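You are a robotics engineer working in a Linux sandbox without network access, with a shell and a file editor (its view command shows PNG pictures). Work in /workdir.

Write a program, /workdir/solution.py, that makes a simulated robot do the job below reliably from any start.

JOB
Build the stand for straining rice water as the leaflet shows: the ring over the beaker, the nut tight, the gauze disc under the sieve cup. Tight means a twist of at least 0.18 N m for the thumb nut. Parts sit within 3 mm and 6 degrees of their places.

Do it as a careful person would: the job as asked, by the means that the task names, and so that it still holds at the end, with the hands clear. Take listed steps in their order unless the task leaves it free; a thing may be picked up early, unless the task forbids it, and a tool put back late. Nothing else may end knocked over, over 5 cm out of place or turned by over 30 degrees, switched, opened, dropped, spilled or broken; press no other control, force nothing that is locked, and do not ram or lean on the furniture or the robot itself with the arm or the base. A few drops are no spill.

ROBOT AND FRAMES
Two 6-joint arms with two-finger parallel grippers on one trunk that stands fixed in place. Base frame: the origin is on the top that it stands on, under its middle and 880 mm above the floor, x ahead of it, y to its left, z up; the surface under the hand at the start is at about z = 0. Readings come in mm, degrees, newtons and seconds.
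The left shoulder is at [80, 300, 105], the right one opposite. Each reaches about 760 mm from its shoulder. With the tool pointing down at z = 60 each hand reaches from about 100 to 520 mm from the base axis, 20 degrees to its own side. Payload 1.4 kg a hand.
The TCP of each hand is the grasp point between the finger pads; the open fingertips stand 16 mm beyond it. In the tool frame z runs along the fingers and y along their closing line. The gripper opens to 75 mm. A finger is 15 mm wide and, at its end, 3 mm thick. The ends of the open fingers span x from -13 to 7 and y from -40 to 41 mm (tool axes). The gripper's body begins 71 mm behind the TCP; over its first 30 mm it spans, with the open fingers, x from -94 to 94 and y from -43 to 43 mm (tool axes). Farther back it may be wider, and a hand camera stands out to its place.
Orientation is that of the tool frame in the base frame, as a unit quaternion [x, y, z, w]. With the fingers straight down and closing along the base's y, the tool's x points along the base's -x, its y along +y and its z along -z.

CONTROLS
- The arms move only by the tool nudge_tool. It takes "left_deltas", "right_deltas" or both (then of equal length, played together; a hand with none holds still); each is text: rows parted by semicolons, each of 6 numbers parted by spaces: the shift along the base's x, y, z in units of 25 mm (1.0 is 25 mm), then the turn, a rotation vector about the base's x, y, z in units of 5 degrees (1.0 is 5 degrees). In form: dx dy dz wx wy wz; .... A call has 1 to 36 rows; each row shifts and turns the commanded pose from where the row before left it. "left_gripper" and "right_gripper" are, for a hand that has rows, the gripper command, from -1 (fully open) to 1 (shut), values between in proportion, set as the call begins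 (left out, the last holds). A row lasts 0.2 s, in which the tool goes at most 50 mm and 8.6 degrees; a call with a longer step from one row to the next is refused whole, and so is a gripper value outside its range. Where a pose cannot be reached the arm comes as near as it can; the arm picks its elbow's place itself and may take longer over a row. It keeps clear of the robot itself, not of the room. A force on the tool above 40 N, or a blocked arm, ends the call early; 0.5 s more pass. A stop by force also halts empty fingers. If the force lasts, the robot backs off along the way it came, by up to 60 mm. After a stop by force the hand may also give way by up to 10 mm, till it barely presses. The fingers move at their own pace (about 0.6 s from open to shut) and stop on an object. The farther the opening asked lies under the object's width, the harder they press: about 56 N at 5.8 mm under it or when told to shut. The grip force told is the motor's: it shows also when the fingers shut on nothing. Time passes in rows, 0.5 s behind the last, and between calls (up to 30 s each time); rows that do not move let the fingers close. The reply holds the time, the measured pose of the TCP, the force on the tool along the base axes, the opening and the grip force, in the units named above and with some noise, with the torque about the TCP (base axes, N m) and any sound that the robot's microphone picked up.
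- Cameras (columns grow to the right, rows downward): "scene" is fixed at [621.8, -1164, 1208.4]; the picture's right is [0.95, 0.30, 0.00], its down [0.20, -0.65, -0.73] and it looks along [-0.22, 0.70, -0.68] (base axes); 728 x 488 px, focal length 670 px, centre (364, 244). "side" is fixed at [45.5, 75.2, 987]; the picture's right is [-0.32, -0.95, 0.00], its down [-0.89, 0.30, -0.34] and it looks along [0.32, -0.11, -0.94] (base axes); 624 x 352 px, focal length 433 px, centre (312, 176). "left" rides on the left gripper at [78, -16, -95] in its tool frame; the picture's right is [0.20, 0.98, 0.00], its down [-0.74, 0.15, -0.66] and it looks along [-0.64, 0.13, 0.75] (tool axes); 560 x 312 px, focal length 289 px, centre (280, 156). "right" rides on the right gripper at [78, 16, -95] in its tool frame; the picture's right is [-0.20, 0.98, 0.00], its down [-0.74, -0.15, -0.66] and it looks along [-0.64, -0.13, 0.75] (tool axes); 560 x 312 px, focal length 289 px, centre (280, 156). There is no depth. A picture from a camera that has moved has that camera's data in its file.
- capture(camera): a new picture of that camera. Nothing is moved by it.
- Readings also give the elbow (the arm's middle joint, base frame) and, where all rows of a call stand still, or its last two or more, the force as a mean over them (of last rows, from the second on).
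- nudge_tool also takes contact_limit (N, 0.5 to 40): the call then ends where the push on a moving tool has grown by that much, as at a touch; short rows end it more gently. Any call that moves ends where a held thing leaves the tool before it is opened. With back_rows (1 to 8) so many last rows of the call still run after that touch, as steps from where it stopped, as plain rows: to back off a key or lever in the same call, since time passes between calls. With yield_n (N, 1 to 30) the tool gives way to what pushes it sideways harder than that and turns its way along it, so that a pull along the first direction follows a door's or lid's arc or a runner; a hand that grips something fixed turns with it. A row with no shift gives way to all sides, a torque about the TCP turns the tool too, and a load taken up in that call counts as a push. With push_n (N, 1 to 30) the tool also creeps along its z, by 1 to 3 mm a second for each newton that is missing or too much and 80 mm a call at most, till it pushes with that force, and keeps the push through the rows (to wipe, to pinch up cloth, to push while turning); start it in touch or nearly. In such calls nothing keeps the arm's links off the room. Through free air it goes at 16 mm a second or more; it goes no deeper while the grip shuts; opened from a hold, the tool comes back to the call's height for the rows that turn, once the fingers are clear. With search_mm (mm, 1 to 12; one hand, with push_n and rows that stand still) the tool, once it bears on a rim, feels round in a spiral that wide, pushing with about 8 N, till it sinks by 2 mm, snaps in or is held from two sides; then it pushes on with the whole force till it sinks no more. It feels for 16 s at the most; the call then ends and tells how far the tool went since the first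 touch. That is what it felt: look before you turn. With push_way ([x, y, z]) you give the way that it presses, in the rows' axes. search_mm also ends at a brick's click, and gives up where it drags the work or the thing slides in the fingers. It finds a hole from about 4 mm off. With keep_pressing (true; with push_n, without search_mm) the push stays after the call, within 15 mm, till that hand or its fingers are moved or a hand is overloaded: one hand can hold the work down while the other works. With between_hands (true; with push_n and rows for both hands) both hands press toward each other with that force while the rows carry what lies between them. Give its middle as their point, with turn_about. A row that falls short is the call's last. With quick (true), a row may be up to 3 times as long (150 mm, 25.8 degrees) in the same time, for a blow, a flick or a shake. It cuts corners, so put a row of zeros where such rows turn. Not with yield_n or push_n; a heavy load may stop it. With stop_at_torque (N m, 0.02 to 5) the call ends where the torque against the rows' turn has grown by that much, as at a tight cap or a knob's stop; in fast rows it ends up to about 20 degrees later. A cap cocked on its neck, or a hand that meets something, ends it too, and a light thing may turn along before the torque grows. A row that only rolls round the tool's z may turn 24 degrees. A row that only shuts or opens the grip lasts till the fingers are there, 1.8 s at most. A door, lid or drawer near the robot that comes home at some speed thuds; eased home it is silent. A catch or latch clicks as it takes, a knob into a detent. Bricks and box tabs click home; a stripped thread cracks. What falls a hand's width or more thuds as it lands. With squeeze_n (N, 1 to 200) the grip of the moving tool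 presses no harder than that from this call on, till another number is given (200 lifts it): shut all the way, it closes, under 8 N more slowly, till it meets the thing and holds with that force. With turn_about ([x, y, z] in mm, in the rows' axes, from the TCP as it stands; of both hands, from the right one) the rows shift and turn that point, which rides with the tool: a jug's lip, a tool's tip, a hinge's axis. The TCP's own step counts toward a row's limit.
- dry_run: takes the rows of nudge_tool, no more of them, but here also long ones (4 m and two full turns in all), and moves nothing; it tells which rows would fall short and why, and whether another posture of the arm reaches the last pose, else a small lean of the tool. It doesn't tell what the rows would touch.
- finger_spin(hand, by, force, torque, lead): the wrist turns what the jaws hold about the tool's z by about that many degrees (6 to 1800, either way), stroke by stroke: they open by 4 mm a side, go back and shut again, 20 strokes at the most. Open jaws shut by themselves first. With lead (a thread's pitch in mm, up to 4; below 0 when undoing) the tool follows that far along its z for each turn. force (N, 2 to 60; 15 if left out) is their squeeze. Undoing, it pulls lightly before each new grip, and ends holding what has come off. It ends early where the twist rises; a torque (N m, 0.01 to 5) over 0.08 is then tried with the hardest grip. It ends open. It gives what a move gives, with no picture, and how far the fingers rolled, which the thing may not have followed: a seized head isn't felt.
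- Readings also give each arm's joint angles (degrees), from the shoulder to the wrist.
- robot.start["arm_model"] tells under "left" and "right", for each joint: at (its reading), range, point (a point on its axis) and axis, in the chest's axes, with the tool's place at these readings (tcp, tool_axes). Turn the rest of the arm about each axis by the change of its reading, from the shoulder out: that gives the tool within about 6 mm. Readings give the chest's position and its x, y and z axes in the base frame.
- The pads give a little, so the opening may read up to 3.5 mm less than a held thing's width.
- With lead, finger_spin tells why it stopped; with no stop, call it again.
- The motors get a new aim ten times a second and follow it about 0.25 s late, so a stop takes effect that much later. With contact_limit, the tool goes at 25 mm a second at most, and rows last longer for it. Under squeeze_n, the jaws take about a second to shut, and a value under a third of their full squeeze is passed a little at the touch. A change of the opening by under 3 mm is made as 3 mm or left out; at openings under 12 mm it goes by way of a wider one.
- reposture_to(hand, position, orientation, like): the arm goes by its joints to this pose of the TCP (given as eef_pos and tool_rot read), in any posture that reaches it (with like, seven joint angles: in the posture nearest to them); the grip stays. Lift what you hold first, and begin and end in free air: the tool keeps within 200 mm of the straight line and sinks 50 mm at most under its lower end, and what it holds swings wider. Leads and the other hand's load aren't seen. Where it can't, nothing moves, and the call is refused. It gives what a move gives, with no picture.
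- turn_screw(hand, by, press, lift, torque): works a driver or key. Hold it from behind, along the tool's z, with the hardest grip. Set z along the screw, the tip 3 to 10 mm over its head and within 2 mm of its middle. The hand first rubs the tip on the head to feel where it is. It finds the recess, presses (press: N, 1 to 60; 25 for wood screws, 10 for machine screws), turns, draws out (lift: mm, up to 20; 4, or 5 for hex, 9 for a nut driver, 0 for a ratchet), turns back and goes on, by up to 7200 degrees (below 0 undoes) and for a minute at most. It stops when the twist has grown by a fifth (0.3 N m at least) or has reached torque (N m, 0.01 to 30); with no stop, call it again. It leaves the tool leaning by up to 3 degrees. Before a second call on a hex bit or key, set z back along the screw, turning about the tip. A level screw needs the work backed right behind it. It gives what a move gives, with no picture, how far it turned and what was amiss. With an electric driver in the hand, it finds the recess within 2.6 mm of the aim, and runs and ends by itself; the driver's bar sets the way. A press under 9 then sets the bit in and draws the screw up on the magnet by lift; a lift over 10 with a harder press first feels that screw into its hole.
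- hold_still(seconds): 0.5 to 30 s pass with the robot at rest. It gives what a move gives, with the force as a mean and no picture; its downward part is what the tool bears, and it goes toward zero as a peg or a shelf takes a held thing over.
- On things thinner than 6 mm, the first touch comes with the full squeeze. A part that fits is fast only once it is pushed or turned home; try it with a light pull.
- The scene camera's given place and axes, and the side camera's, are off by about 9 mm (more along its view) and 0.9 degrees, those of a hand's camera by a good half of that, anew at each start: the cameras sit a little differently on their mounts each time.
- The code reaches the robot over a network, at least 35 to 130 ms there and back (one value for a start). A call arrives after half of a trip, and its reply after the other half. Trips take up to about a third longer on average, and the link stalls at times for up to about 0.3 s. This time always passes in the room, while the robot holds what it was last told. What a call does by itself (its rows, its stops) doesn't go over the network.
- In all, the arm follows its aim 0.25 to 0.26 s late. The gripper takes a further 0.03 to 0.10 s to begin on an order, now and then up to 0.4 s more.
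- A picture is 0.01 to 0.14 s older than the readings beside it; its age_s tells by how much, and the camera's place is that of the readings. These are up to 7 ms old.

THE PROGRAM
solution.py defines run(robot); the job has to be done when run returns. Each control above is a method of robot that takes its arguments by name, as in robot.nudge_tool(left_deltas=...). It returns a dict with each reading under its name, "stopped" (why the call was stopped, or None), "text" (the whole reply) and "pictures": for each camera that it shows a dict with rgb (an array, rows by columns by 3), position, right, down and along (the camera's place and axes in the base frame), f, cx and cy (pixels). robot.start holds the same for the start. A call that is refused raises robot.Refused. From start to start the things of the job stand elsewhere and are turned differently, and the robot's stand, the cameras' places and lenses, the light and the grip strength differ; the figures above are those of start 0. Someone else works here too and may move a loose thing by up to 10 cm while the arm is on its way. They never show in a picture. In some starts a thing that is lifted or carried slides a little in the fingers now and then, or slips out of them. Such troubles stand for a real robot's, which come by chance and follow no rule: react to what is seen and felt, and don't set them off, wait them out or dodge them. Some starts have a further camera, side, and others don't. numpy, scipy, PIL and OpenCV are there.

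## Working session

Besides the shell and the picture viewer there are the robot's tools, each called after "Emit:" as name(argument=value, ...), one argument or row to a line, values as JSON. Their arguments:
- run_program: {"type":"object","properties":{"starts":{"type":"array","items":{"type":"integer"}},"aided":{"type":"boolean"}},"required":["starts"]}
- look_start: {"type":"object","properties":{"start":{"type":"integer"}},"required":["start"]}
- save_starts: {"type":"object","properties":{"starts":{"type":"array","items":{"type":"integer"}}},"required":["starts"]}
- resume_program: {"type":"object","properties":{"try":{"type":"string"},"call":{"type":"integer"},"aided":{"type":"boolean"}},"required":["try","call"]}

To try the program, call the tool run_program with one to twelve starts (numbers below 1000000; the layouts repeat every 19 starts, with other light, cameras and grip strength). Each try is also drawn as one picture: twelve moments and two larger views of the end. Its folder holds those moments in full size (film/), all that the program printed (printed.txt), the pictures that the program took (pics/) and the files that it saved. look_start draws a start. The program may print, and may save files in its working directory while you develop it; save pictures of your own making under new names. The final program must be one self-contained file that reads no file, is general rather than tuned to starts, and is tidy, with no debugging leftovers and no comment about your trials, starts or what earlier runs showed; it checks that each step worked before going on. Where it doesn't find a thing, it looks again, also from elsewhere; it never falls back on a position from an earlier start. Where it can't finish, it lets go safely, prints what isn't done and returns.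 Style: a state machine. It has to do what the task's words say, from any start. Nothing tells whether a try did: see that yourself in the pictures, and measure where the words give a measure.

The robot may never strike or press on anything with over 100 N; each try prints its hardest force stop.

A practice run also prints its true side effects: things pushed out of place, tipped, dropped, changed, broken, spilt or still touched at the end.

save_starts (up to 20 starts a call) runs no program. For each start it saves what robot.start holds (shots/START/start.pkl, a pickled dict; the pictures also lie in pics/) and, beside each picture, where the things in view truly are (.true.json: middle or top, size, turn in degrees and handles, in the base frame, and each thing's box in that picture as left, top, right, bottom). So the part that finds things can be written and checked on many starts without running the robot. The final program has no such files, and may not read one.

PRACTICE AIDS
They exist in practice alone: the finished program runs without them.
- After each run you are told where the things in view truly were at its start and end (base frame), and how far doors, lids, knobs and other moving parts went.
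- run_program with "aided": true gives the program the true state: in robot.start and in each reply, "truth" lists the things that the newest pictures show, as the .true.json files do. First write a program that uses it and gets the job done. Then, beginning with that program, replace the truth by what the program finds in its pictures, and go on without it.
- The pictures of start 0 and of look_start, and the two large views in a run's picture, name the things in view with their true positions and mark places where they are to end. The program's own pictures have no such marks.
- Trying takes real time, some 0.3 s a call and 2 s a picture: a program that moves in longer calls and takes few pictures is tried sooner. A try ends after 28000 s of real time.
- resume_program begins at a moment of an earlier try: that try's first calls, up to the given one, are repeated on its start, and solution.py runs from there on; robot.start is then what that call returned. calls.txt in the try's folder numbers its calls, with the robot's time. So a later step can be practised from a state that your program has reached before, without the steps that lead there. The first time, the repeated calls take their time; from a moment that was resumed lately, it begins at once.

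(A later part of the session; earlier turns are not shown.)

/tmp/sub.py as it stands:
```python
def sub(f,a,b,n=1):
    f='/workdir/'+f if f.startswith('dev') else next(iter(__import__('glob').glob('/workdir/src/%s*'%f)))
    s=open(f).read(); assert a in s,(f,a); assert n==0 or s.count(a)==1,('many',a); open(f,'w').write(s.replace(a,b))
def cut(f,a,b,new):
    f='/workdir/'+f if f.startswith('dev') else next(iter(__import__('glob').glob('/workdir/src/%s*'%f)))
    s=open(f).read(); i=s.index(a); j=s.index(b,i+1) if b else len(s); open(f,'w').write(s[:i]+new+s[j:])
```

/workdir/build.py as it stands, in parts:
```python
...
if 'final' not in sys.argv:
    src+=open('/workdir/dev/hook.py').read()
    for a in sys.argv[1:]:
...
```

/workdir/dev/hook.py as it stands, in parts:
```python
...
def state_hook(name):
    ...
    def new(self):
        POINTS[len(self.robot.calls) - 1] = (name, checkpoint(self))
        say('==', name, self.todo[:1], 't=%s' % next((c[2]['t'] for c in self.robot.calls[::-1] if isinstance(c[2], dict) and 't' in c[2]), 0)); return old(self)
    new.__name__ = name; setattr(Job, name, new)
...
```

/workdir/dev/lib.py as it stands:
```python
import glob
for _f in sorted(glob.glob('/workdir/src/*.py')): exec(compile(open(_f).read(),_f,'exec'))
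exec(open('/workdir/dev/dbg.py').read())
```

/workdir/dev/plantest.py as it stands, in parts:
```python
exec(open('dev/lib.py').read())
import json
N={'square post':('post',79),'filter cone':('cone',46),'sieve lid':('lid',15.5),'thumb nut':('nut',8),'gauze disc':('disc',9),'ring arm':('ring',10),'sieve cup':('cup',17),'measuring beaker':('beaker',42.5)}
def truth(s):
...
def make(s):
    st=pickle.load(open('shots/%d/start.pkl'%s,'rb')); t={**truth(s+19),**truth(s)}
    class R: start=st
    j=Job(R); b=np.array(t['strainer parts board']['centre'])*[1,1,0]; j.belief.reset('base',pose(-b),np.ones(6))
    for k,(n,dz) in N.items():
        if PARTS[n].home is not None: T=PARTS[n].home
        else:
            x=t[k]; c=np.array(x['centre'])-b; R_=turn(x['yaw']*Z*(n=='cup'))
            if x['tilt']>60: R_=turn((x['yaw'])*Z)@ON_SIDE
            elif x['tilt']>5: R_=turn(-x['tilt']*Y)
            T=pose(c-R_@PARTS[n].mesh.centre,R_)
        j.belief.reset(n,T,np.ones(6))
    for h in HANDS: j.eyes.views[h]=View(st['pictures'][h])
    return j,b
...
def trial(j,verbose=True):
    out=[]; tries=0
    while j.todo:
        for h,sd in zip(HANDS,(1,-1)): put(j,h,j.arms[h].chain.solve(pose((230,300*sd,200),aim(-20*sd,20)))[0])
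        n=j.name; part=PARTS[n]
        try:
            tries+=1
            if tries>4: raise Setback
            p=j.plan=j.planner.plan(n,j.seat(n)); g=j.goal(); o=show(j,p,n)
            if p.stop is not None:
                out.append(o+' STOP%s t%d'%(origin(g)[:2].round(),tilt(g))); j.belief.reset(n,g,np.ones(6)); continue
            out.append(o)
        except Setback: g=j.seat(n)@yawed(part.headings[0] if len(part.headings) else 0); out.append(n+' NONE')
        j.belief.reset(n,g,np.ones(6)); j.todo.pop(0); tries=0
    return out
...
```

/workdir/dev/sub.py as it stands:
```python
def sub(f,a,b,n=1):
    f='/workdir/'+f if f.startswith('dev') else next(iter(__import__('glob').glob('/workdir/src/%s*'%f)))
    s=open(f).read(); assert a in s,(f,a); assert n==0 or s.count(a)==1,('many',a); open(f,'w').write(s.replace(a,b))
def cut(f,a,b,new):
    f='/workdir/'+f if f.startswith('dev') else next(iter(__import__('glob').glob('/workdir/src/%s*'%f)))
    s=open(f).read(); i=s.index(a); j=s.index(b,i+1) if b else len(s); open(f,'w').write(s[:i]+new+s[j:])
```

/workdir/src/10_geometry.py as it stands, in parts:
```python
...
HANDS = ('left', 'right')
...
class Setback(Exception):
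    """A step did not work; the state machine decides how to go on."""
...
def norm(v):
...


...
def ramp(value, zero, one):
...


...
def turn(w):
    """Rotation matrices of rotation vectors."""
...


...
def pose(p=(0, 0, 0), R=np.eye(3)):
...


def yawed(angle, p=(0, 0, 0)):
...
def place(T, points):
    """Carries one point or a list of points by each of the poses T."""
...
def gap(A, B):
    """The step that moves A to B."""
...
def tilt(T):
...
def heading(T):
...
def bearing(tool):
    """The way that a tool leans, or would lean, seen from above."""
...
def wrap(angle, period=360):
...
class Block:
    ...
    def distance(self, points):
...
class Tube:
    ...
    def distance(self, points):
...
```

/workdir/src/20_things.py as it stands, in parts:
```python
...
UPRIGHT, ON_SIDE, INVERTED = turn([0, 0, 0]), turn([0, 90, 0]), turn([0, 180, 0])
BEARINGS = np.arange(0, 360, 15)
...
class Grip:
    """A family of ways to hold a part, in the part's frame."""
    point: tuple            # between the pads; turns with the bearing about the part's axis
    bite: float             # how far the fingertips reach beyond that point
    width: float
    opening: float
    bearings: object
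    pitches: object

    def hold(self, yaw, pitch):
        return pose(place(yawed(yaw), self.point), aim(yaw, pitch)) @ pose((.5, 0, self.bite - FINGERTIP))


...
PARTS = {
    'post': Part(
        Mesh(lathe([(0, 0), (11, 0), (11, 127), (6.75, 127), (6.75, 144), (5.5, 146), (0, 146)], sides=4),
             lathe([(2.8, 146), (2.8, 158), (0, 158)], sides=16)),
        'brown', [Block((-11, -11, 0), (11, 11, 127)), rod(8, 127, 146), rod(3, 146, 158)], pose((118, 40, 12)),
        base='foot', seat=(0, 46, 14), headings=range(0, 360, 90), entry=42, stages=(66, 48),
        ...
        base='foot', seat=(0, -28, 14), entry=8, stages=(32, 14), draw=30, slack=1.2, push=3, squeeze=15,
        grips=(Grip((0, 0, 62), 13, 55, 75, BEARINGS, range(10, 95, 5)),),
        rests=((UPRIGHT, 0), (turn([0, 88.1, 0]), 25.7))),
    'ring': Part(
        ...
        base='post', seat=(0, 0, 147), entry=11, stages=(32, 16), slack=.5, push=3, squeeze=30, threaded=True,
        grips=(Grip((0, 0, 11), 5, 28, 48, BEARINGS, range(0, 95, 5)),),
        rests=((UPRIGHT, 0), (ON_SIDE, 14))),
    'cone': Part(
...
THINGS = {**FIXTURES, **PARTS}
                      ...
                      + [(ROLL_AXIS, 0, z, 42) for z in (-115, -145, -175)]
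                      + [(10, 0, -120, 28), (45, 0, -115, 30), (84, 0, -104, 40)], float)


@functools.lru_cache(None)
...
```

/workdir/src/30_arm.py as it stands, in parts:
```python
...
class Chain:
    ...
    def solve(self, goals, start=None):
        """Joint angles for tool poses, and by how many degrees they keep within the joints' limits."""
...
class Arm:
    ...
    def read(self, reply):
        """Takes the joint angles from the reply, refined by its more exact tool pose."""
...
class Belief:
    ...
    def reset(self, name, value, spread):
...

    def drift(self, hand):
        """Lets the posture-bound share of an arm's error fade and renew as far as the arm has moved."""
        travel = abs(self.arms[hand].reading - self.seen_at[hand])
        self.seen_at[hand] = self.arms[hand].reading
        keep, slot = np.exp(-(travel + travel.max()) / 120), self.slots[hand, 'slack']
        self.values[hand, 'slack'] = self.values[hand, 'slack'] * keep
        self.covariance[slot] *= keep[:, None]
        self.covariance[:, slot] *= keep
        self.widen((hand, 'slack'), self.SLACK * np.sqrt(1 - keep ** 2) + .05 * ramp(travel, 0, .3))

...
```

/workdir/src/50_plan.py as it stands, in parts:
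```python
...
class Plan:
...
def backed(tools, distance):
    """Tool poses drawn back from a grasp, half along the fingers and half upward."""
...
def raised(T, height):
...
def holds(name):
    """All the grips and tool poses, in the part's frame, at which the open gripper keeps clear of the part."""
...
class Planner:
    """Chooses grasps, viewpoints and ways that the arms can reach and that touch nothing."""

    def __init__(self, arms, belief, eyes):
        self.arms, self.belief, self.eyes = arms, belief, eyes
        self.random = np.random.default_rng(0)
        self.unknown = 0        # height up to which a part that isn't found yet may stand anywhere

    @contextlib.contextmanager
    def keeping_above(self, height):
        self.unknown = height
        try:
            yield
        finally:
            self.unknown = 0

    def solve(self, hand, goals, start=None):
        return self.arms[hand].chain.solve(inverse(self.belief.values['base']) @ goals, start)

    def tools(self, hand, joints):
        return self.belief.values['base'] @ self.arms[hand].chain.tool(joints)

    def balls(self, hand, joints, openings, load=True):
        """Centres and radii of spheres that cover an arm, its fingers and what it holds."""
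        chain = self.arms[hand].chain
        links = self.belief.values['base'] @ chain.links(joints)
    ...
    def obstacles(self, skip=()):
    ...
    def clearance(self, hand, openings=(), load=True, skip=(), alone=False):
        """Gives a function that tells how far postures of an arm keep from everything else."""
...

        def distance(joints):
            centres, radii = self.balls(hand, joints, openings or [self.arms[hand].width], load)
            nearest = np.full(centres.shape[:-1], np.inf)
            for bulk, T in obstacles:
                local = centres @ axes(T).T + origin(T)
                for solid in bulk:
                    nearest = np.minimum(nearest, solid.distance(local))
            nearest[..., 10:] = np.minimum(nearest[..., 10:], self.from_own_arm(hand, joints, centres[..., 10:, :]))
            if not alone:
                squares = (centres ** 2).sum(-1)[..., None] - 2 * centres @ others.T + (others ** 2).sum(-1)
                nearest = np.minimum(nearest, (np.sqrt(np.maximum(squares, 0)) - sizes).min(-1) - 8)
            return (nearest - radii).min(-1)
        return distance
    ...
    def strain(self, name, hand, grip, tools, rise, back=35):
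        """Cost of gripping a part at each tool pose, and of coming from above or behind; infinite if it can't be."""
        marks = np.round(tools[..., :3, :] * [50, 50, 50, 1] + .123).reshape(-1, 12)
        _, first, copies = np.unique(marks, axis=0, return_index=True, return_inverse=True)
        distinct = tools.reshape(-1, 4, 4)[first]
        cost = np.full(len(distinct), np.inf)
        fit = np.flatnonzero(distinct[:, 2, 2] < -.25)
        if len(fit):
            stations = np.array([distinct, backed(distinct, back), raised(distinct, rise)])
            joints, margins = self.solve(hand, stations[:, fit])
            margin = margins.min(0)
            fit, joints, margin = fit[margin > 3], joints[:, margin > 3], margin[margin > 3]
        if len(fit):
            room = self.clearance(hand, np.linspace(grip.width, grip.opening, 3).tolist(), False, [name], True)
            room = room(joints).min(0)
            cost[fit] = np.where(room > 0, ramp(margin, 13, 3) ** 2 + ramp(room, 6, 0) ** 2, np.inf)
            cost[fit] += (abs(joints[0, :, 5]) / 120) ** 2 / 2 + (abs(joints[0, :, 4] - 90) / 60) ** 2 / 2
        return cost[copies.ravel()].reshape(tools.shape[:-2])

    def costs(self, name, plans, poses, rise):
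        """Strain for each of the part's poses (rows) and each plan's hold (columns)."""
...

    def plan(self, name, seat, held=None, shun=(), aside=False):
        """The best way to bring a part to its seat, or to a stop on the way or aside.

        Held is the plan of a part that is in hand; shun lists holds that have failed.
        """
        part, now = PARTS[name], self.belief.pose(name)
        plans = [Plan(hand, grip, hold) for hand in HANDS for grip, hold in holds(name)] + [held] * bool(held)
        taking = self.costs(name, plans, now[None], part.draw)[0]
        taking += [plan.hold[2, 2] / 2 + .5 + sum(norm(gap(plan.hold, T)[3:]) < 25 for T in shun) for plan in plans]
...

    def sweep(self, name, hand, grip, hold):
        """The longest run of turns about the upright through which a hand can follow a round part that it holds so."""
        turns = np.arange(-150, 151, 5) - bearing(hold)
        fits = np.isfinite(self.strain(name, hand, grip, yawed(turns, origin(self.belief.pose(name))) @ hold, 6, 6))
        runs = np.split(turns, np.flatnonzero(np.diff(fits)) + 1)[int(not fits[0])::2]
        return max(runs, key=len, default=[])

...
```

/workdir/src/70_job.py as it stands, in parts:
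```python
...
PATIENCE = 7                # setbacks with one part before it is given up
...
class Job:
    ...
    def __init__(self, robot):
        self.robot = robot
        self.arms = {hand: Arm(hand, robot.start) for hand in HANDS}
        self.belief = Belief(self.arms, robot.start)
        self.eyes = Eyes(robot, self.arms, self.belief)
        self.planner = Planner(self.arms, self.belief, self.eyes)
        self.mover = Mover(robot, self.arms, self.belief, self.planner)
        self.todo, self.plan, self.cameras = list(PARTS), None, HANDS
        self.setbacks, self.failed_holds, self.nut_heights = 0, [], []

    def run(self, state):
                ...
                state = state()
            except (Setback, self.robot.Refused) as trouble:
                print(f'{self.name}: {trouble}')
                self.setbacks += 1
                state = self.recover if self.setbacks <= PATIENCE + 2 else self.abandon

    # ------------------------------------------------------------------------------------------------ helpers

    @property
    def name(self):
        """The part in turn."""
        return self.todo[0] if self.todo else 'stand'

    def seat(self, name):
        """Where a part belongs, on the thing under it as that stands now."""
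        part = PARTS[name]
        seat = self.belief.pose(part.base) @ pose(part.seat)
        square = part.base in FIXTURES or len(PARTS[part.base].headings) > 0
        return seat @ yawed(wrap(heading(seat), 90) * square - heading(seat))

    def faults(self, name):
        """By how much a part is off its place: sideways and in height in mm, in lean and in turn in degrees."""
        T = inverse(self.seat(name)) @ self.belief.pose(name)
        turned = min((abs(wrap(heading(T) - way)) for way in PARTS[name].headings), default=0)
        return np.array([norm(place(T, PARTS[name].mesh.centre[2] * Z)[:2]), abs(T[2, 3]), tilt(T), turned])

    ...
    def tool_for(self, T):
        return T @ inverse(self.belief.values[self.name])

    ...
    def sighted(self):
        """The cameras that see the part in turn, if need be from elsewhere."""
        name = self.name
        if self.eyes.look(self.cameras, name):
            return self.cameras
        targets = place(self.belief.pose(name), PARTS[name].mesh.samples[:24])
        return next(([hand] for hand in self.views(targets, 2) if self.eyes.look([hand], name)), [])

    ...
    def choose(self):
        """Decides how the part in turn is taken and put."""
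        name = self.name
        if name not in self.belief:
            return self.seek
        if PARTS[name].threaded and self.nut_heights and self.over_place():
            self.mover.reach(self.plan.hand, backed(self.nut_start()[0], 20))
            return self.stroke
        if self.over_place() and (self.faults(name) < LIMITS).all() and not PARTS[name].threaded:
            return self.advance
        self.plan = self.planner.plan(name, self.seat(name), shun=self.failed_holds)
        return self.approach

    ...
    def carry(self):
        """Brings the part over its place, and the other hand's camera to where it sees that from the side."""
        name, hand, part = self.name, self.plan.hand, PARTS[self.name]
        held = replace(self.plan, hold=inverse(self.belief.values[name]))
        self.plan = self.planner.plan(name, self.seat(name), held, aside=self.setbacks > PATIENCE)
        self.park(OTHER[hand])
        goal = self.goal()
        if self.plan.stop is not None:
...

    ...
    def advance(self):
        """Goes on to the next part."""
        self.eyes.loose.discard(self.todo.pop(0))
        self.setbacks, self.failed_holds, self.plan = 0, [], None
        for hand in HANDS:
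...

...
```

View /workdir/v/a.png

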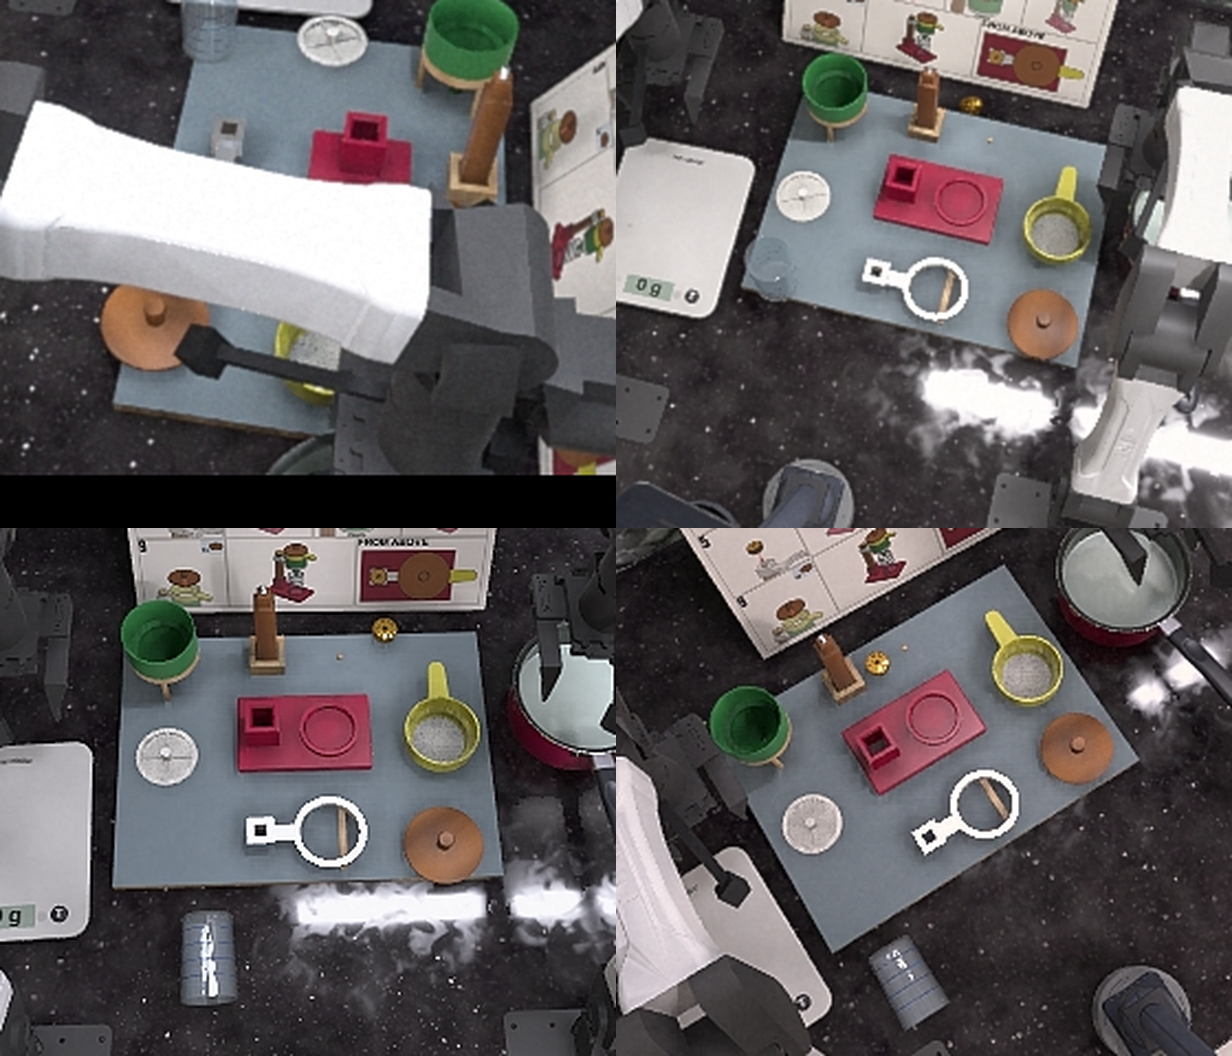

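```bash
cd /workdir && python3 - <<'EOF'
exec(open('/workdir/dev/sub.py').read())
sub('dev/plantest.py',"R_=turn((x['yaw'])*Z)@ON_SIDE","R_=turn((x['yaw']+90*SIDE)*Z)@PARTS[n].rests[1][0]")
sub('dev/plantest.py',"import json\n","import json,os\nSIDE=int(os.environ.get('SIDE',1))\n")
EOF
(SIDE=1 python3 dev/plantest.py 4 15 18 > /tmp/p1 &  SIDE=-1 python3 dev/plantest.py 4 15 18 > /tmp/p2; wait); cut -c1-330 /tmp/p1 /tmp/p2 | sed 's/| cone.*//'; python3 - <<'EOF'
import pickle
st=pickle.load(open('/workdir/shots/0/start.pkl','rb')); print(st['arm_model']['left']['range'])
EOF
```

```text
4 [385.  -5.] post l30:0>0 | beak l85:-169>-105 STOP[-89. 171.] t88 | beak l55:-95>0 | ring l35:0>0 | nut r15:30>30 STOP[-100.  120.] t0 | nut l30:-45>-45 
15 [385.  45.] post l25:0>0 | beak r55:-1>30 | ring l30:0>0 | nut l15:-60>-60 STOP[-100.  110.] t0 | nut l25:-30>-30 
18 [385. -55.] post r35:0>0 | beak l25:-60>-60 | ring r40:0>0 | nut NONE 
4 [385.  -5.] post l30:0>0 | beak l55:11>0 | ring l35:0>0 | nut r15:30>30 STOP[-100.  120.] t0 | nut l30:-45>-45 
15 [385.  45.] post l25:0>0 | beaker NONE | ring l30:0>0 | nut l15:-60>-60 STOP[-100.  110.] t0 | nut l25:-30>-30 
18 [385. -55.] post r35:0>0 | beak l25:-60>-60 | ring r40:0>0 | nut NONE 
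[[-148.0, 173.0], [-88.0, 118.0], [0.0, 0.0], [2.0, 175.0], [-88.0, 88.0], [2.0, 178.0], [-118.0, 118.0]]
```

```bash
cd /workdir && cat > /tmp/q.py <<'EOF'
exec(open('dev/plantest.py').read().split("if __name__")[0])
def why(s,placed,T=None):
    j,b=make(s)
    for n in placed: j.belief.reset(n,j.seat(n),np.ones(6))
    if T is not None: j.belief.reset('nut',T,np.ones(6))
    now=j.belief.pose('nut'); out=[]
    for h in HANDS:
        for grip,hold in holds('nut'):
            t=now@hold
            if t[2,2]<-.25: out.append((h,grip,hold,t))
    res=[]
    for h in HANDS:
        L=[o for o in out if o[0]==h]; tools=np.array([o[3] for o in L]); grip=L[0][1]
        st=np.array([tools,backed(tools,35),raised(tools,25)]); q,m=j.planner.solve(h,st); m=m.min(0); ok=np.flatnonzero(m>3)
        room=j.planner.clearance(h,[28,38,48],False,['nut'],True)(q[:,ok]).min(0)
        for k in np.argsort(-room)[:3]:
            i=ok[k]; c,r=j.planner.balls(h,q[:,i],[28,38,48],False)
            names=['sur%d'%a for a in range(5)]+['trunk','top']+[n for n in THINGS if n!='nut']
            d=[(min((s_.distance(place(T_,c.reshape(-1,3))).reshape(3,-1)-r).min() for s_ in bulk),n) for (bulk,T_),n in zip(j.planner.obstacles(['nut']),names)]
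            res.append('%s p%.0f lean%.0f b%.0f m%.0f room %.1f %s'%(h[0],tilt(L[i][2]@pose(R=np.diag([-1,1,-1.]))),180-tilt(tools[i]),bearing(tools[i]),m[i],room[k],[(n,round(v)) for v,n in sorted(d)[:2]]))
    print(s,placed); print('  '+'\n  '.join(res))
why(16,['post','beaker','ring']); why(16,['post'])
for a in (16,196):
    R=turn(a*Z)@ON_SIDE; T=pose(np.array([161,-11,14])-R@[0,0,8],R); print('axis',a); why(18,['post','beaker','ring'],T); why(18,['post'],T)
EOF
python3 /tmp/q.py 2>&1 | sed 's/np.float64//g'
```

```text
16 ['post', 'beaker', 'ring']
  l p20 lean20 b-60 m21 room -9.4 [('ring', -9), ('post', -1)]
  l p25 lean25 b-60 m32 room -10.7 [('ring', -11), ('holder', -1)]
  l p35 lean35 b-60 m52 room -11.0 [('ring', -11), ('post', -10)]
  r p35 lean35 b105 m10 room -7.9 [('ring', -8), ('board', 4)]
  r p40 lean40 b105 m13 room -8.6 [('ring', -9), ('board', 4)]
  r p45 lean45 b105 m15 room -8.6 [('ring', -9), ('board', -7)]
16 ['post']
  l p30 lean30 b30 m8 room 2.7 [('holder', 3), ('board', 4)]
  l p35 lean35 b30 m14 room 1.9 [('foot', 2), ('holder', 3)]
  l p20 lean20 b-60 m21 room -0.6 [('post', -1), ('holder', 0)]
  r p15 lean15 b60 m7 room 4.8 [('board', 5), ('foot', 6)]
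  r p20 lean20 b45 m26 room 4.5 [('board', 5), ('holder', 5)]
  r p20 lean20 b60 m23 room 4.5 [('board', 5), ('foot', 5)]
axis 16
18 ['post', 'beaker', 'ring']
  l p90 lean45 b16 m39 room -30.4 [('sur4', -30), ('post', -14)]
  l p90 lean60 b16 m44 room -39.6 [('sur4', -40), ('cone', -25)]
  l p85 lean60 b16 m40 room -49.4 [('sur4', -49), ('cone', -20)]
18 ['post']
  l p90 lean45 b16 m39 room -30.4 [('sur4', -30), ('post', -14)]
  l p90 lean60 b16 m44 room -39.6 [('sur4', -40), ('cone', -25)]
  l p85 lean60 b16 m40 room -49.4 [('sur4', -49), ('cone', -20)]
axis 196
18 ['post', 'beaker', 'ring']
  l p80 lean61 b-164 m6 room -23.7 [('foot', -24), ('cone', -20)]
  l p85 lean60 b-164 m4 room -26.3 [('sur4', -26), ('cone', -24)]
  l p80 lean75 b-164 m16 room -29.2 [('board', -29), ('cone', -29)]
18 ['post']
  l p80 lean61 b-164 m6 room -23.7 [('foot', -24), ('cone', -20)]
  l p85 lean60 b-164 m4 room -26.3 [('sur4', -26), ('cone', -24)]
  l p50 lean57 b-164 m8 room -28.8 [('foot', -29), ('board', -28)]
```

```bash
cd /workdir && cat > /tmp/e.py <<'EOF'
exec(open('/workdir/dev/sub.py').read())
sub('30',"""    def drift(self, hand):""",'''    @contextlib.contextmanager
    def supposing(self, poses):
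        """Takes parts to stand at other poses for a while."""
        values, self.values = self.values, {**self.values, **dict(poses)}
        try:
            yield
        finally:
            self.values = values

    def drift(self, hand):''')
sub('20',"""    pitches: object

""","""    pitches: object
    cost: float = 0

""")
sub('20',"""        grips=(Grip((0, 0, 11), 5, 28, 48, BEARINGS, range(0, 95, 5)),),""",
"""        grips=(Grip((0, 0, 11), 5, 28, 48, BEARINGS, range(0, 95, 5)),
               Grip((0, 0, 10), 4, 28, 48, BEARINGS, [*range(-75, -40, 5), *range(105, 140, 5)], 1)),""")
sub('50',"""        def distance(joints):
""","""        def distance(joints, give=0):
""")
sub('50',"return (nearest - radii).min(-1)","return (nearest - radii + np.multiply.outer(give, radii > 0)).min(-1)")
sub('50',"""            room = room(joints).min(0)
            cost[fit] = np.where(room > 0, ramp(margin, 13, 3) ** 2 + ramp(room, 6, 0) ** 2, np.inf)
""","""            room, bare = room(joints, np.array([0, BALL_MARGIN])[:, None, None]).min(1)
            cost[fit] = np.where(bare > 0, ramp(margin, 13, 3) ** 2 + ramp(room, 6, 0) ** 2 + .6 * np.maximum(-room, 0), np.inf)
""")
sub('20',"""(84, 0, -104, 40)], float)
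""","""(84, 0, -104, 40)], float)
BALL_MARGIN = 10        # by how much the spheres stand out
""")
cut('50',"    def plan(self","    def sweep(",'''    def taking(self, name, shun=()):
        """A plan for each hold, and the cost of taking the part so from where it lies."""
        plans = [Plan(hand, grip, hold) for hand in HANDS for grip, hold in holds(name)]
        extras = [plan.grip.cost + plan.hold[2, 2] / 2 + .5 + sum(norm(gap(plan.hold, T)[3:]) < 25 for T in shun)
                  for plan in plans]
        return plans, self.costs(name, plans, self.belief.pose(name)[None], PARTS[name].draw)[0] + extras

    def plan(self, name, seat, held=None, shun=(), ahead=(), aside=False):
        """The best way to bring a part to its seat, or to a stop on the way or aside.

        Held is the plan of a part that is in hand, and shun lists holds that have failed. Ahead tells where other
        parts will stand when it is this one's turn.
        """
        part, now = PARTS[name], self.belief.pose(name)
        plans, taking = self.taking(name, shun)
        if held:
            plans, taking = plans + [held], np.r_[taking + np.inf, 0]
        spins = np.array(part.headings if len(part.headings) else BEARINGS)
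        with self.belief.supposing(ahead):
            putting = self.costs(name, plans, seat @ yawed(spins), part.stages[0])
        putting += abs(wrap(spins + heading(seat) - heading(now)))[:, None] / 400
        spins, putting = spins[np.argmin(putting, 0)], putting.min(0)
        totals = taking + putting + (np.inf if aside or ahead else 0)
        best = np.argmin(totals)
        cost, choice = totals[best], replace(plans[best], spin=spins[best], stop=None)
        stops, firsts = self.stops(name), np.argsort(taking)[:min(np.isfinite(taking).sum(), 60)]
        if cost > 2.5 and len(stops) and len(firsts):
            firsts, seconds = np.sort(firsts), np.flatnonzero(np.isfinite(putting))
            there = taking[firsts] + self.costs(name, [plans[i] for i in firsts], stops, 30)
            onward = np.full(len(stops), 12.)
            useful = np.flatnonzero(np.isfinite(there.min(1)))
            if len(useful) and len(seconds) and not aside:
                with self.belief.supposing(ahead):
                    again = self.costs(name, [plans[i] for i in seconds], stops[useful], part.draw)
                onward[useful] = np.minimum(onward[useful], (again + putting[seconds]).min(1))
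            totals = there + (onward + tilt(stops) / 90)[:, None] + 1
            stop, first = np.unravel_index(np.argmin(totals), totals.shape)
            if totals[stop, first] < cost:
                cost, choice = totals[stop, first], replace(plans[firsts[first]], stop=stops[stop])
        if not np.isfinite(cost):
            raise Setback('no way to grip and place it')
        return choice

''')
cut('70',"    @property\n    def name","    def seat(",'')
sub('70',"""        self.todo, self.plan, self.cameras = list(PARTS), None, HANDS
""","""        self.todo, self.plan, self.cameras = list(PARTS), None, HANDS
        self.name = self.todo[0]        # the part in turn
""")
sub('70',"""    def faults(self, name):""",'''    def ahead(self, name):
        """The places of the parts that are still to be put on before this one."""
        seats = {}
        for other in self.todo[:self.todo.index(name)]:
            with self.belief.supposing(seats):
                seats[other] = self.seat(other)
        return seats

    def shut_in(self, name):
        """Whether a part would be hard to get at once those before it are in place."""
        if name not in self.todo[1:] or name not in self.belief or PARTS[name].base in self.todo:
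            return False
        now = self.planner.taking(name)[1].min()
        with self.belief.supposing(self.ahead(name)):
            return self.planner.taking(name)[1].min() > now + 2

    def faults(self, name):''')
sub('70',"""        name = self.name
        if name not in self.belief:
            return self.seek
""","""        name = self.name = 'nut' if self.shut_in('nut') else self.todo[0]
        if name not in self.belief:
            return self.seek
""")
sub('70',"self.planner.plan(name, self.seat(name), shun=self.failed_holds)","self.planner.plan(name, self.seat(name), None, self.failed_holds, self.ahead(name))")
sub('70',"self.planner.plan(name, self.seat(name), held, aside=self.setbacks > PATIENCE)","self.planner.plan(name, self.seat(name), held, (), self.ahead(name), self.setbacks > PATIENCE)")
sub('70',"""        self.eyes.loose.discard(self.todo.pop(0))
""","""        self.eyes.loose.discard(self.name)
        self.todo.remove(self.name)
""")
sub('dev/plantest.py',"n=j.name; part","n=j.name='nut' if j.shut_in('nut') and tries<3 else j.todo[0]; part")
sub('dev/plantest.py',"j.planner.plan(n,j.seat(n));","j.planner.plan(n,j.seat(n),None,(),j.ahead(n));")
sub('dev/plantest.py',"j.todo.pop(0); tries=0","j.todo.remove(n); tries=0\n        if os.environ.get('UPTO')==n: break")
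sub('dev/hook.py',"self.todo[:1]","[self.name]")
EOF
python3 /tmp/e.py; export UPTO=nut; (SIDE=1 python3 dev/plantest.py 4 15 16 18 > /tmp/p1 2>&1 &  SIDE=-1 python3 dev/plantest.py 4 15 11 18 > /tmp/p2 2>&1; wait); cut -c1-330 /tmp/p1 /tmp/p2
```

```text
4 [385.  -5.] post l30:0>0 | beak l85:-169>-105 STOP[-89. 171.] t88 | beak l55:-95>0 | ring l35:0>0 | nut r15:30>30 STOP[-100.  120.] t0 | nut l30:-45>-45 19s
15 [385.  45.] post l25:0>0 | beak r55:-1>30 | ring l30:0>0 | nut l15:-60>-60 STOP[-100.  110.] t0 | nut l25:-30>-30 10s
16 [385.  -5.] post l30:0>0 | nut r20:45>45 STOP[-70. 120.] t0 | beak l20:-45>-45 | ring l35:0>0 | nut l30:-30>-30 15s
18 [385. -55.] post r35:0>0 | nut r65:9>53 STOP[-76. 117.] t90 | beak l25:-60>-60 | ring r40:0>0 | nut l75:-120>-45 17s
4 [385.  -5.] post l30:0>0 | beak l55:11>0 | ring l35:0>0 | nut r15:30>30 STOP[-100.  120.] t0 | nut l30:-45>-45 12s
15 [385.  45.] post l25:0>0 | beaker NONE | ring l30:0>0 | nut l15:-60>-60 STOP[-100.  110.] t0 | nut l25:-30>-30 10s
11 [385.  95.] post l25:0>0 | beak l15:-45>-45 | ring l30:0>0 | nut l0:90>90 STOP[-100.  100.] t0 | nut l25:-30>-30 10s
18 [385. -55.] post r35:0>0 | nut r110:16>45 STOP[-86. 104.] t90 | beak l25:-60>-60 | ring r40:0>0 | nut l60:45>-30 14s
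```

```bash
cd /workdir && cat > /tmp/e.py <<'EOF'
exec(open('/workdir/dev/sub.py').read())
sub('20',"""        grips=(Grip((0, 0, 62), 13, 55, 75, BEARINGS, range(10, 95, 5)),),""",
"""        grips=(Grip((0, 0, 62), 13, 55, 75, BEARINGS, range(10, 95, 5)),
               Grip((0, 0, 50), 13, 54, 75, BEARINGS, [*range(-115, -40, 10), *range(95, 120, 10)], 1)),""")
EOF
python3 /tmp/e.py; export UPTO=beaker; (SIDE=1 python3 dev/plantest.py 4 15 > /tmp/p1 2>&1 &  SIDE=-1 python3 dev/plantest.py 4 15 > /tmp/p2 2>&1; wait); cut -c1-330 /tmp/p1 /tmp/p2; python3 build.py
```

```text
4 [385.  -5.] post l30:0>0 | beak l55:21>-150 12s
15 [385.  45.] post l25:0>0 | beak r55:-1>30 4s
4 [385.  -5.] post l30:0>0 | beak l55:11>0 4s
15 [385.  45.] post l25:0>0 | beak l85:-12>-16 STOP[-59. 119.] t88 | beak r60:157>30 12s
2087 lines
```

Emit:
run_program(
  starts=[4,15,18,1],
  aided=true,
)

```text
start 4: the program ran to its end; ended at 144 s after 78 calls; force stops 0; side effects: none; picture: runs/020_start4/film.png
truly, at the start (base frame, mm): square post middle [503.0, 35.0, 91.0], turned -90.0 degrees; measuring beaker middle [155.0, 100.0, 27.0], turned 101.0 degrees; ring arm middle [285.0, -5.0, 30.0], turned -90.0 degrees; filter cone middle [490.0, 150.0, 60.0], turned -90.0 degrees; gauze disc middle [382.0, 150.0, 21.0], turned -90.0 degrees; sieve cup middle [415.0, -157.0, 29.0], turned 0.0 degrees; sieve lid middle [269.0, -151.0, 28.0], turned -54.0 degrees; thumb nut middle [533.0, -104.0, 20.0], turned -168.0 degrees; saucepan middle [353.0, -321.0, 42.0], turned -175.0 degrees; kitchen scale middle [290.0, 315.0, 9.0], turned -88.0 degrees; kitchen scale tare button middle [206.0, 257.0, 19.0], slid to -0.0 (shut 0.0, open 2.0); plastic jar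 middle [455.0, 488.0, 309.0], turned -90.0 degrees; steel bowl middle [325.0, -565.0, 26.0], turned -90.0 degrees; stand foot middle [405.0, -5.0, 40.0], turned -90.0 degrees; strainer parts board middle [385.0, -5.0, 35.0], turned -90.0 degrees; jar lid middle [455.0, 488.0, 372.0], turned -90.0 degrees
truly, at the end (base frame, mm): square post middle [405.0, 41.0, 105.0], turned -90.0 degrees; measuring beaker middle [155.0, 100.0, 27.0], turned 101.0 degrees; ring arm middle [285.0, -5.0, 30.0], turned -90.0 degrees; filter cone middle [490.0, 150.0, 60.0], turned -90.0 degrees; gauze disc middle [382.0, 150.0, 21.0], turned -90.0 degrees; sieve cup middle [415.0, -157.0, 29.0], turned 0.0 degrees; sieve lid middle [269.0, -151.0, 28.0], turned -54.0 degrees; thumb nut middle [533.0, -104.0, 20.0], turned -168.0 degrees; kitchen scale tare button middle [206.0, 257.0, 19.0], slid to -0.0 (shut 0.0, open 2.0); saucepan middle [353.0, -321.0, 42.0], turned -175.0 degrees; kitchen scale middle [290.0, 315.0, 9.0], turned -88.0 degrees; strainer parts board middle [385.0, -5.0, 35.0], turned -90.0 degrees; stand foot middle [405.0, -5.0, 40.0], turned -90.0 degrees; steel bowl middle [325.0, -565.0, 26.0], turned -90.0 degrees
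truly, parts that move: kitchen scale tare button slides from 0 (shut) to 2 (open) mm: -0 at the start, -0 to -0 on the way, -0 at the end
beaker: it found no way there; nothing moved
beaker: it found no way there; nothing moved
beaker: it found no way there; nothing moved
beaker: it found no way there; nothing moved
beaker: it found no way there; nothing moved
beaker: it found no way there; nothing moved
beaker: it found no way there; nothing moved
beaker: it found no way there; nothing moved
beaker: it found no way there; nothing moved
beaker: it found no way there; nothing moved
Not done: beaker, ring, nut, cone, disc, cup, lid
calls 79 pictures 14 cpu 52

start 15: the program ran to its end; ended at 240 s after 91 calls; force stops 0; side effects: none; picture: runs/020_start15/film.png
truly, at the start (base frame, mm): square post middle [503.0, 85.0, 91.0], turned -90.0 degrees; measuring beaker middle [164.0, 197.0, 27.0], turned -101.0 degrees; ring arm middle [285.0, 45.0, 30.0], turned -90.0 degrees; filter cone middle [490.0, 200.0, 60.0], turned -90.0 degrees; gauze disc middle [374.0, 202.0, 21.0], turned -123.0 degrees; sieve cup middle [415.0, -107.0, 29.0], turned 0.0 degrees; sieve lid middle [285.0, -107.0, 28.0], turned -90.0 degrees; thumb nut middle [501.0, 39.0, 20.0], turned 63.0 degrees; saucepan middle [353.0, -271.0, 42.0], turned -175.0 degrees; kitchen scale middle [290.0, 365.0, 9.0], turned -88.0 degrees; kitchen scale tare button middle [206.0, 307.0, 19.0], slid to -0.0 (shut 0.0, open 2.0); stand foot middle [405.0, 45.0, 40.0], turned -90.0 degrees; steel bowl middle [325.0, -515.0, 26.0], turned -90.0 degrees; strainer parts board middle [385.0, 45.0, 35.0], turned -90.0 degrees; plastic jar middle [455.0, 538.0, 309.0], turned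 -90.0 degrees; steel tumbler middle [485.0, -585.0, 48.0], turned -90.0 degrees
truly, at the end (base frame, mm): square post middle [405.0, 91.0, 105.0], turned -90.0 degrees; measuring beaker middle [164.0, 197.0, 27.0], turned -101.0 degrees; ring arm middle [285.0, 45.0, 30.0], turned -90.0 degrees; filter cone middle [490.0, 200.0, 60.0], turned -90.0 degrees; gauze disc middle [374.0, 202.0, 21.0], turned -123.0 degrees; sieve cup middle [415.0, -107.0, 29.0], turned 0.0 degrees; sieve lid middle [285.0, -107.0, 28.0], turned -90.0 degrees; thumb nut middle [501.0, 39.0, 20.0], turned 63.0 degrees; kitchen scale tare button middle [206.0, 307.0, 19.0], slid to -0.0 (shut 0.0, open 2.0); saucepan middle [353.0, -271.0, 42.0], turned -175.0 degrees; kitchen scale middle [290.0, 365.0, 9.0], turned -88.0 degrees; strainer parts board middle [385.0, 45.0, 35.0], turned -90.0 degrees; steel bowl middle [325.0, -515.0, 26.0], turned -90.0 degrees; stand foot middle [405.0, 45.0, 40.0], turned -90.0 degrees; steel tumbler middle [485.0, -585.0, 48.0], turned -90.0 degrees; strainer middle [303.0, -672.0, 20.0], turned -170.0 degrees
truly, parts that move: kitchen scale tare button slides from 0 (shut) to 2 (open) mm: -0 at the start, -0 to -0 on the way, -0 at the end
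beaker: the left arm stopped: out of reach
beaker: the left arm stopped: out of reach
beaker: the left arm stopped: out of reach
beaker: the left arm stopped: out of reach
beaker: it found no way there; nothing moved
beaker: it found no way there; nothing moved
beaker: it found no way there; nothing moved
beaker: it found no way there; nothing moved
beaker: it found no way there; nothing moved
beaker: it found no way there; nothing moved
Not done: beaker, ring, nut, cone, disc, cup, lid
calls 92 pictures 19 cpu 107

start 18: the program ran to its end; ended at 533 s after 363 calls; force stops 0; side effects: none; picture: runs/020_start18/film.png
truly, at the start (base frame, mm): square post middle [503.0, -15.0, 91.0], turned -90.0 degrees; measuring beaker middle [252.0, 114.0, 55.0], turned -30.0 degrees; ring arm middle [285.0, -55.0, 30.0], turned -90.0 degrees; filter cone middle [490.0, 100.0, 60.0], turned -90.0 degrees; gauze disc middle [368.0, 113.0, 21.0], turned -155.0 degrees; sieve cup middle [415.0, -207.0, 29.0], turned 0.0 degrees; sieve lid middle [276.0, -214.0, 28.0], turned -178.0 degrees; thumb nut middle [546.0, -66.0, 14.0], turned 106.0 degrees; saucepan middle [353.0, -371.0, 42.0], turned -175.0 degrees; kitchen scale middle [290.0, 265.0, 9.0], turned -88.0 degrees; kitchen scale tare button middle [206.0, 207.0, 19.0], slid to -0.0 (shut 0.0, open 2.0); plastic jar middle [455.0, 438.0, 309.0], turned -90.0 degrees; stand foot middle [405.0, -55.0, 40.0], turned -90.0 degrees; strainer parts board middle [385.0, -55.0, 35.0], turned -90.0 degrees; jar lid middle [455.0, 438.0, 372.0], turned -90.0 degrees; steel bowl middle [325.0, -615.0, 26.0], turned -90.0 degrees
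truly, at the end (base frame, mm): square post middle [406.0, -8.0, 105.0], turned -90.0 degrees; measuring beaker middle [287.0, 65.0, 55.0], turned -26.0 degrees; ring arm middle [285.0, -54.0, 30.0], turned -90.0 degrees; filter cone middle [490.0, 100.0, 60.0], turned -90.0 degrees; gauze disc middle [368.0, 113.0, 21.0], turned -155.0 degrees; sieve cup middle [416.0, -207.0, 29.0], turned 0.0 degrees; sieve lid middle [276.0, -214.0, 28.0], turned -178.0 degrees; thumb nut middle [569.0, -60.0, 8.0], turned 49.0 degrees; kitchen scale middle [290.0, 265.0, 9.0], turned -88.0 degrees; kitchen scale tare button middle [206.0, 207.0, 19.0], slid to -0.0 (shut 0.0, open 2.0); saucepan middle [353.0, -371.0, 42.0], turned -175.0 degrees; plastic jar middle [455.0, 438.0, 309.0], turned -90.0 degrees; jar lid middle [455.0, 438.0, 372.0], turned -90.0 degrees; strainer parts board middle [385.0, -55.0, 35.0], turned -90.0 degrees; stand foot middle [406.0, -53.0, 40.0], turned -90.0 degrees; steel bowl middle [325.0, -615.0, 26.0], turned -90.0 degrees
truly, parts that move: kitchen scale tare button slides from 0 (shut) to 2 (open) mm: -0 at the start, -0 to -0 on the way, -0 at the end
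post: the right arm stopped: out of reach
post: no free way for the left arm
nut: the right arm stopped: stopped in row 7 (right hand): the held thing left the tool; the commanded pose is now the measured one
beaker: does not go in
beaker: does not go in
beaker: does not go in
beaker: does not go in
beaker: does not go in
beaker: does not go in
Not done: beaker, ring, nut, cone, disc, cup, lid
calls 364 pictures 112 cpu 81

start 1: the program ran to its end; ended at 413 s after 286 calls; force stops 0; side effects: none; picture: runs/020_start1/film.png
truly, at the start (base frame, mm): square post middle [503.0, 35.0, 91.0], turned -90.0 degrees; measuring beaker middle [260.0, 171.0, 55.0], turned 144.0 degrees; ring arm middle [285.0, -5.0, 30.0], turned -90.0 degrees; filter cone middle [490.0, 150.0, 60.0], turned -90.0 degrees; gauze disc middle [360.0, 173.0, 21.0], turned -50.0 degrees; sieve cup middle [415.0, -157.0, 29.0], turned 0.0 degrees; sieve lid middle [255.0, -144.0, 28.0], turned 18.0 degrees; thumb nut middle [527.0, -127.0, 20.0], turned 135.0 degrees; saucepan middle [353.0, -321.0, 42.0], turned -175.0 degrees; kitchen scale middle [290.0, 315.0, 9.0], turned -88.0 degrees; kitchen scale tare button middle [206.0, 257.0, 19.0], slid to -0.0 (shut 0.0, open 2.0); plastic jar middle [455.0, 488.0, 309.0], turned -90.0 degrees; steel bowl middle [325.0, -565.0, 26.0], turned -90.0 degrees; stand foot middle [405.0, -5.0, 40.0], turned -90.0 degrees; strainer parts board middle [385.0, -5.0, 35.0], turned -90.0 degrees; jar lid middle [455.0, 488.0, 372.0], turned -90.0 degrees
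truly, at the end (base frame, mm): square post middle [405.0, 40.0, 105.0], turned -90.0 degrees; measuring beaker middle [405.0, -32.0, 69.0], turned 143.0 degrees; ring arm middle [405.0, -10.0, 162.0], turned -90.0 degrees; filter cone middle [490.0, 150.0, 60.0], turned -90.0 degrees; gauze disc middle [360.0, 173.0, 21.0], turned -50.0 degrees; sieve cup middle [415.0, -157.0, 29.0], turned 0.0 degrees; sieve lid middle [255.0, -144.0, 28.0], turned 18.0 degrees; thumb nut middle [412.0, 47.0, 186.0], turned 127.0 degrees; kitchen scale tare button middle [206.0, 257.0, 19.0], slid to -0.0 (shut 0.0, open 2.0); stand foot middle [405.0, -5.0, 40.0], turned -90.0 degrees; kitchen scale middle [290.0, 315.0, 9.0], turned -88.0 degrees; strainer parts board middle [385.0, -5.0, 35.0], turned -90.0 degrees; strainer leaflet middle [679.0, -43.0, 133.0], turned -92.0 degrees; plastic jar middle [455.0, 488.0, 309.0], turned -90.0 degrees; jar lid middle [455.0, 488.0, 372.0], turned -90.0 degrees; saucepan middle [353.0, -321.0, 42.0], turned -175.0 degrees
truly, parts that move: kitchen scale tare button slides from 0 (shut) to 2 (open) mm: -0 at the start, -0 to -0 on the way, -0 at the end; top drawer unit drawer slides from 0 (shut) to 475 (open) mm: 0 at the start, 0 to 0 on the way, 0 at the end
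post: does not go in
nut: not seen on the stud
nut: out of the right arm's reach
nut: out of the right arm's reach
nut: out of the right arm's reach
nut: out of the right arm's reach
nut: out of the right arm's reach
nut: out of the right arm's reach
nut: out of the right arm's reach
nut: out of the right arm's reach
nut: out of the right arm's reach
Not done: nut, cone, disc, cup, lid
calls 287 pictures 67 cpu 52
```

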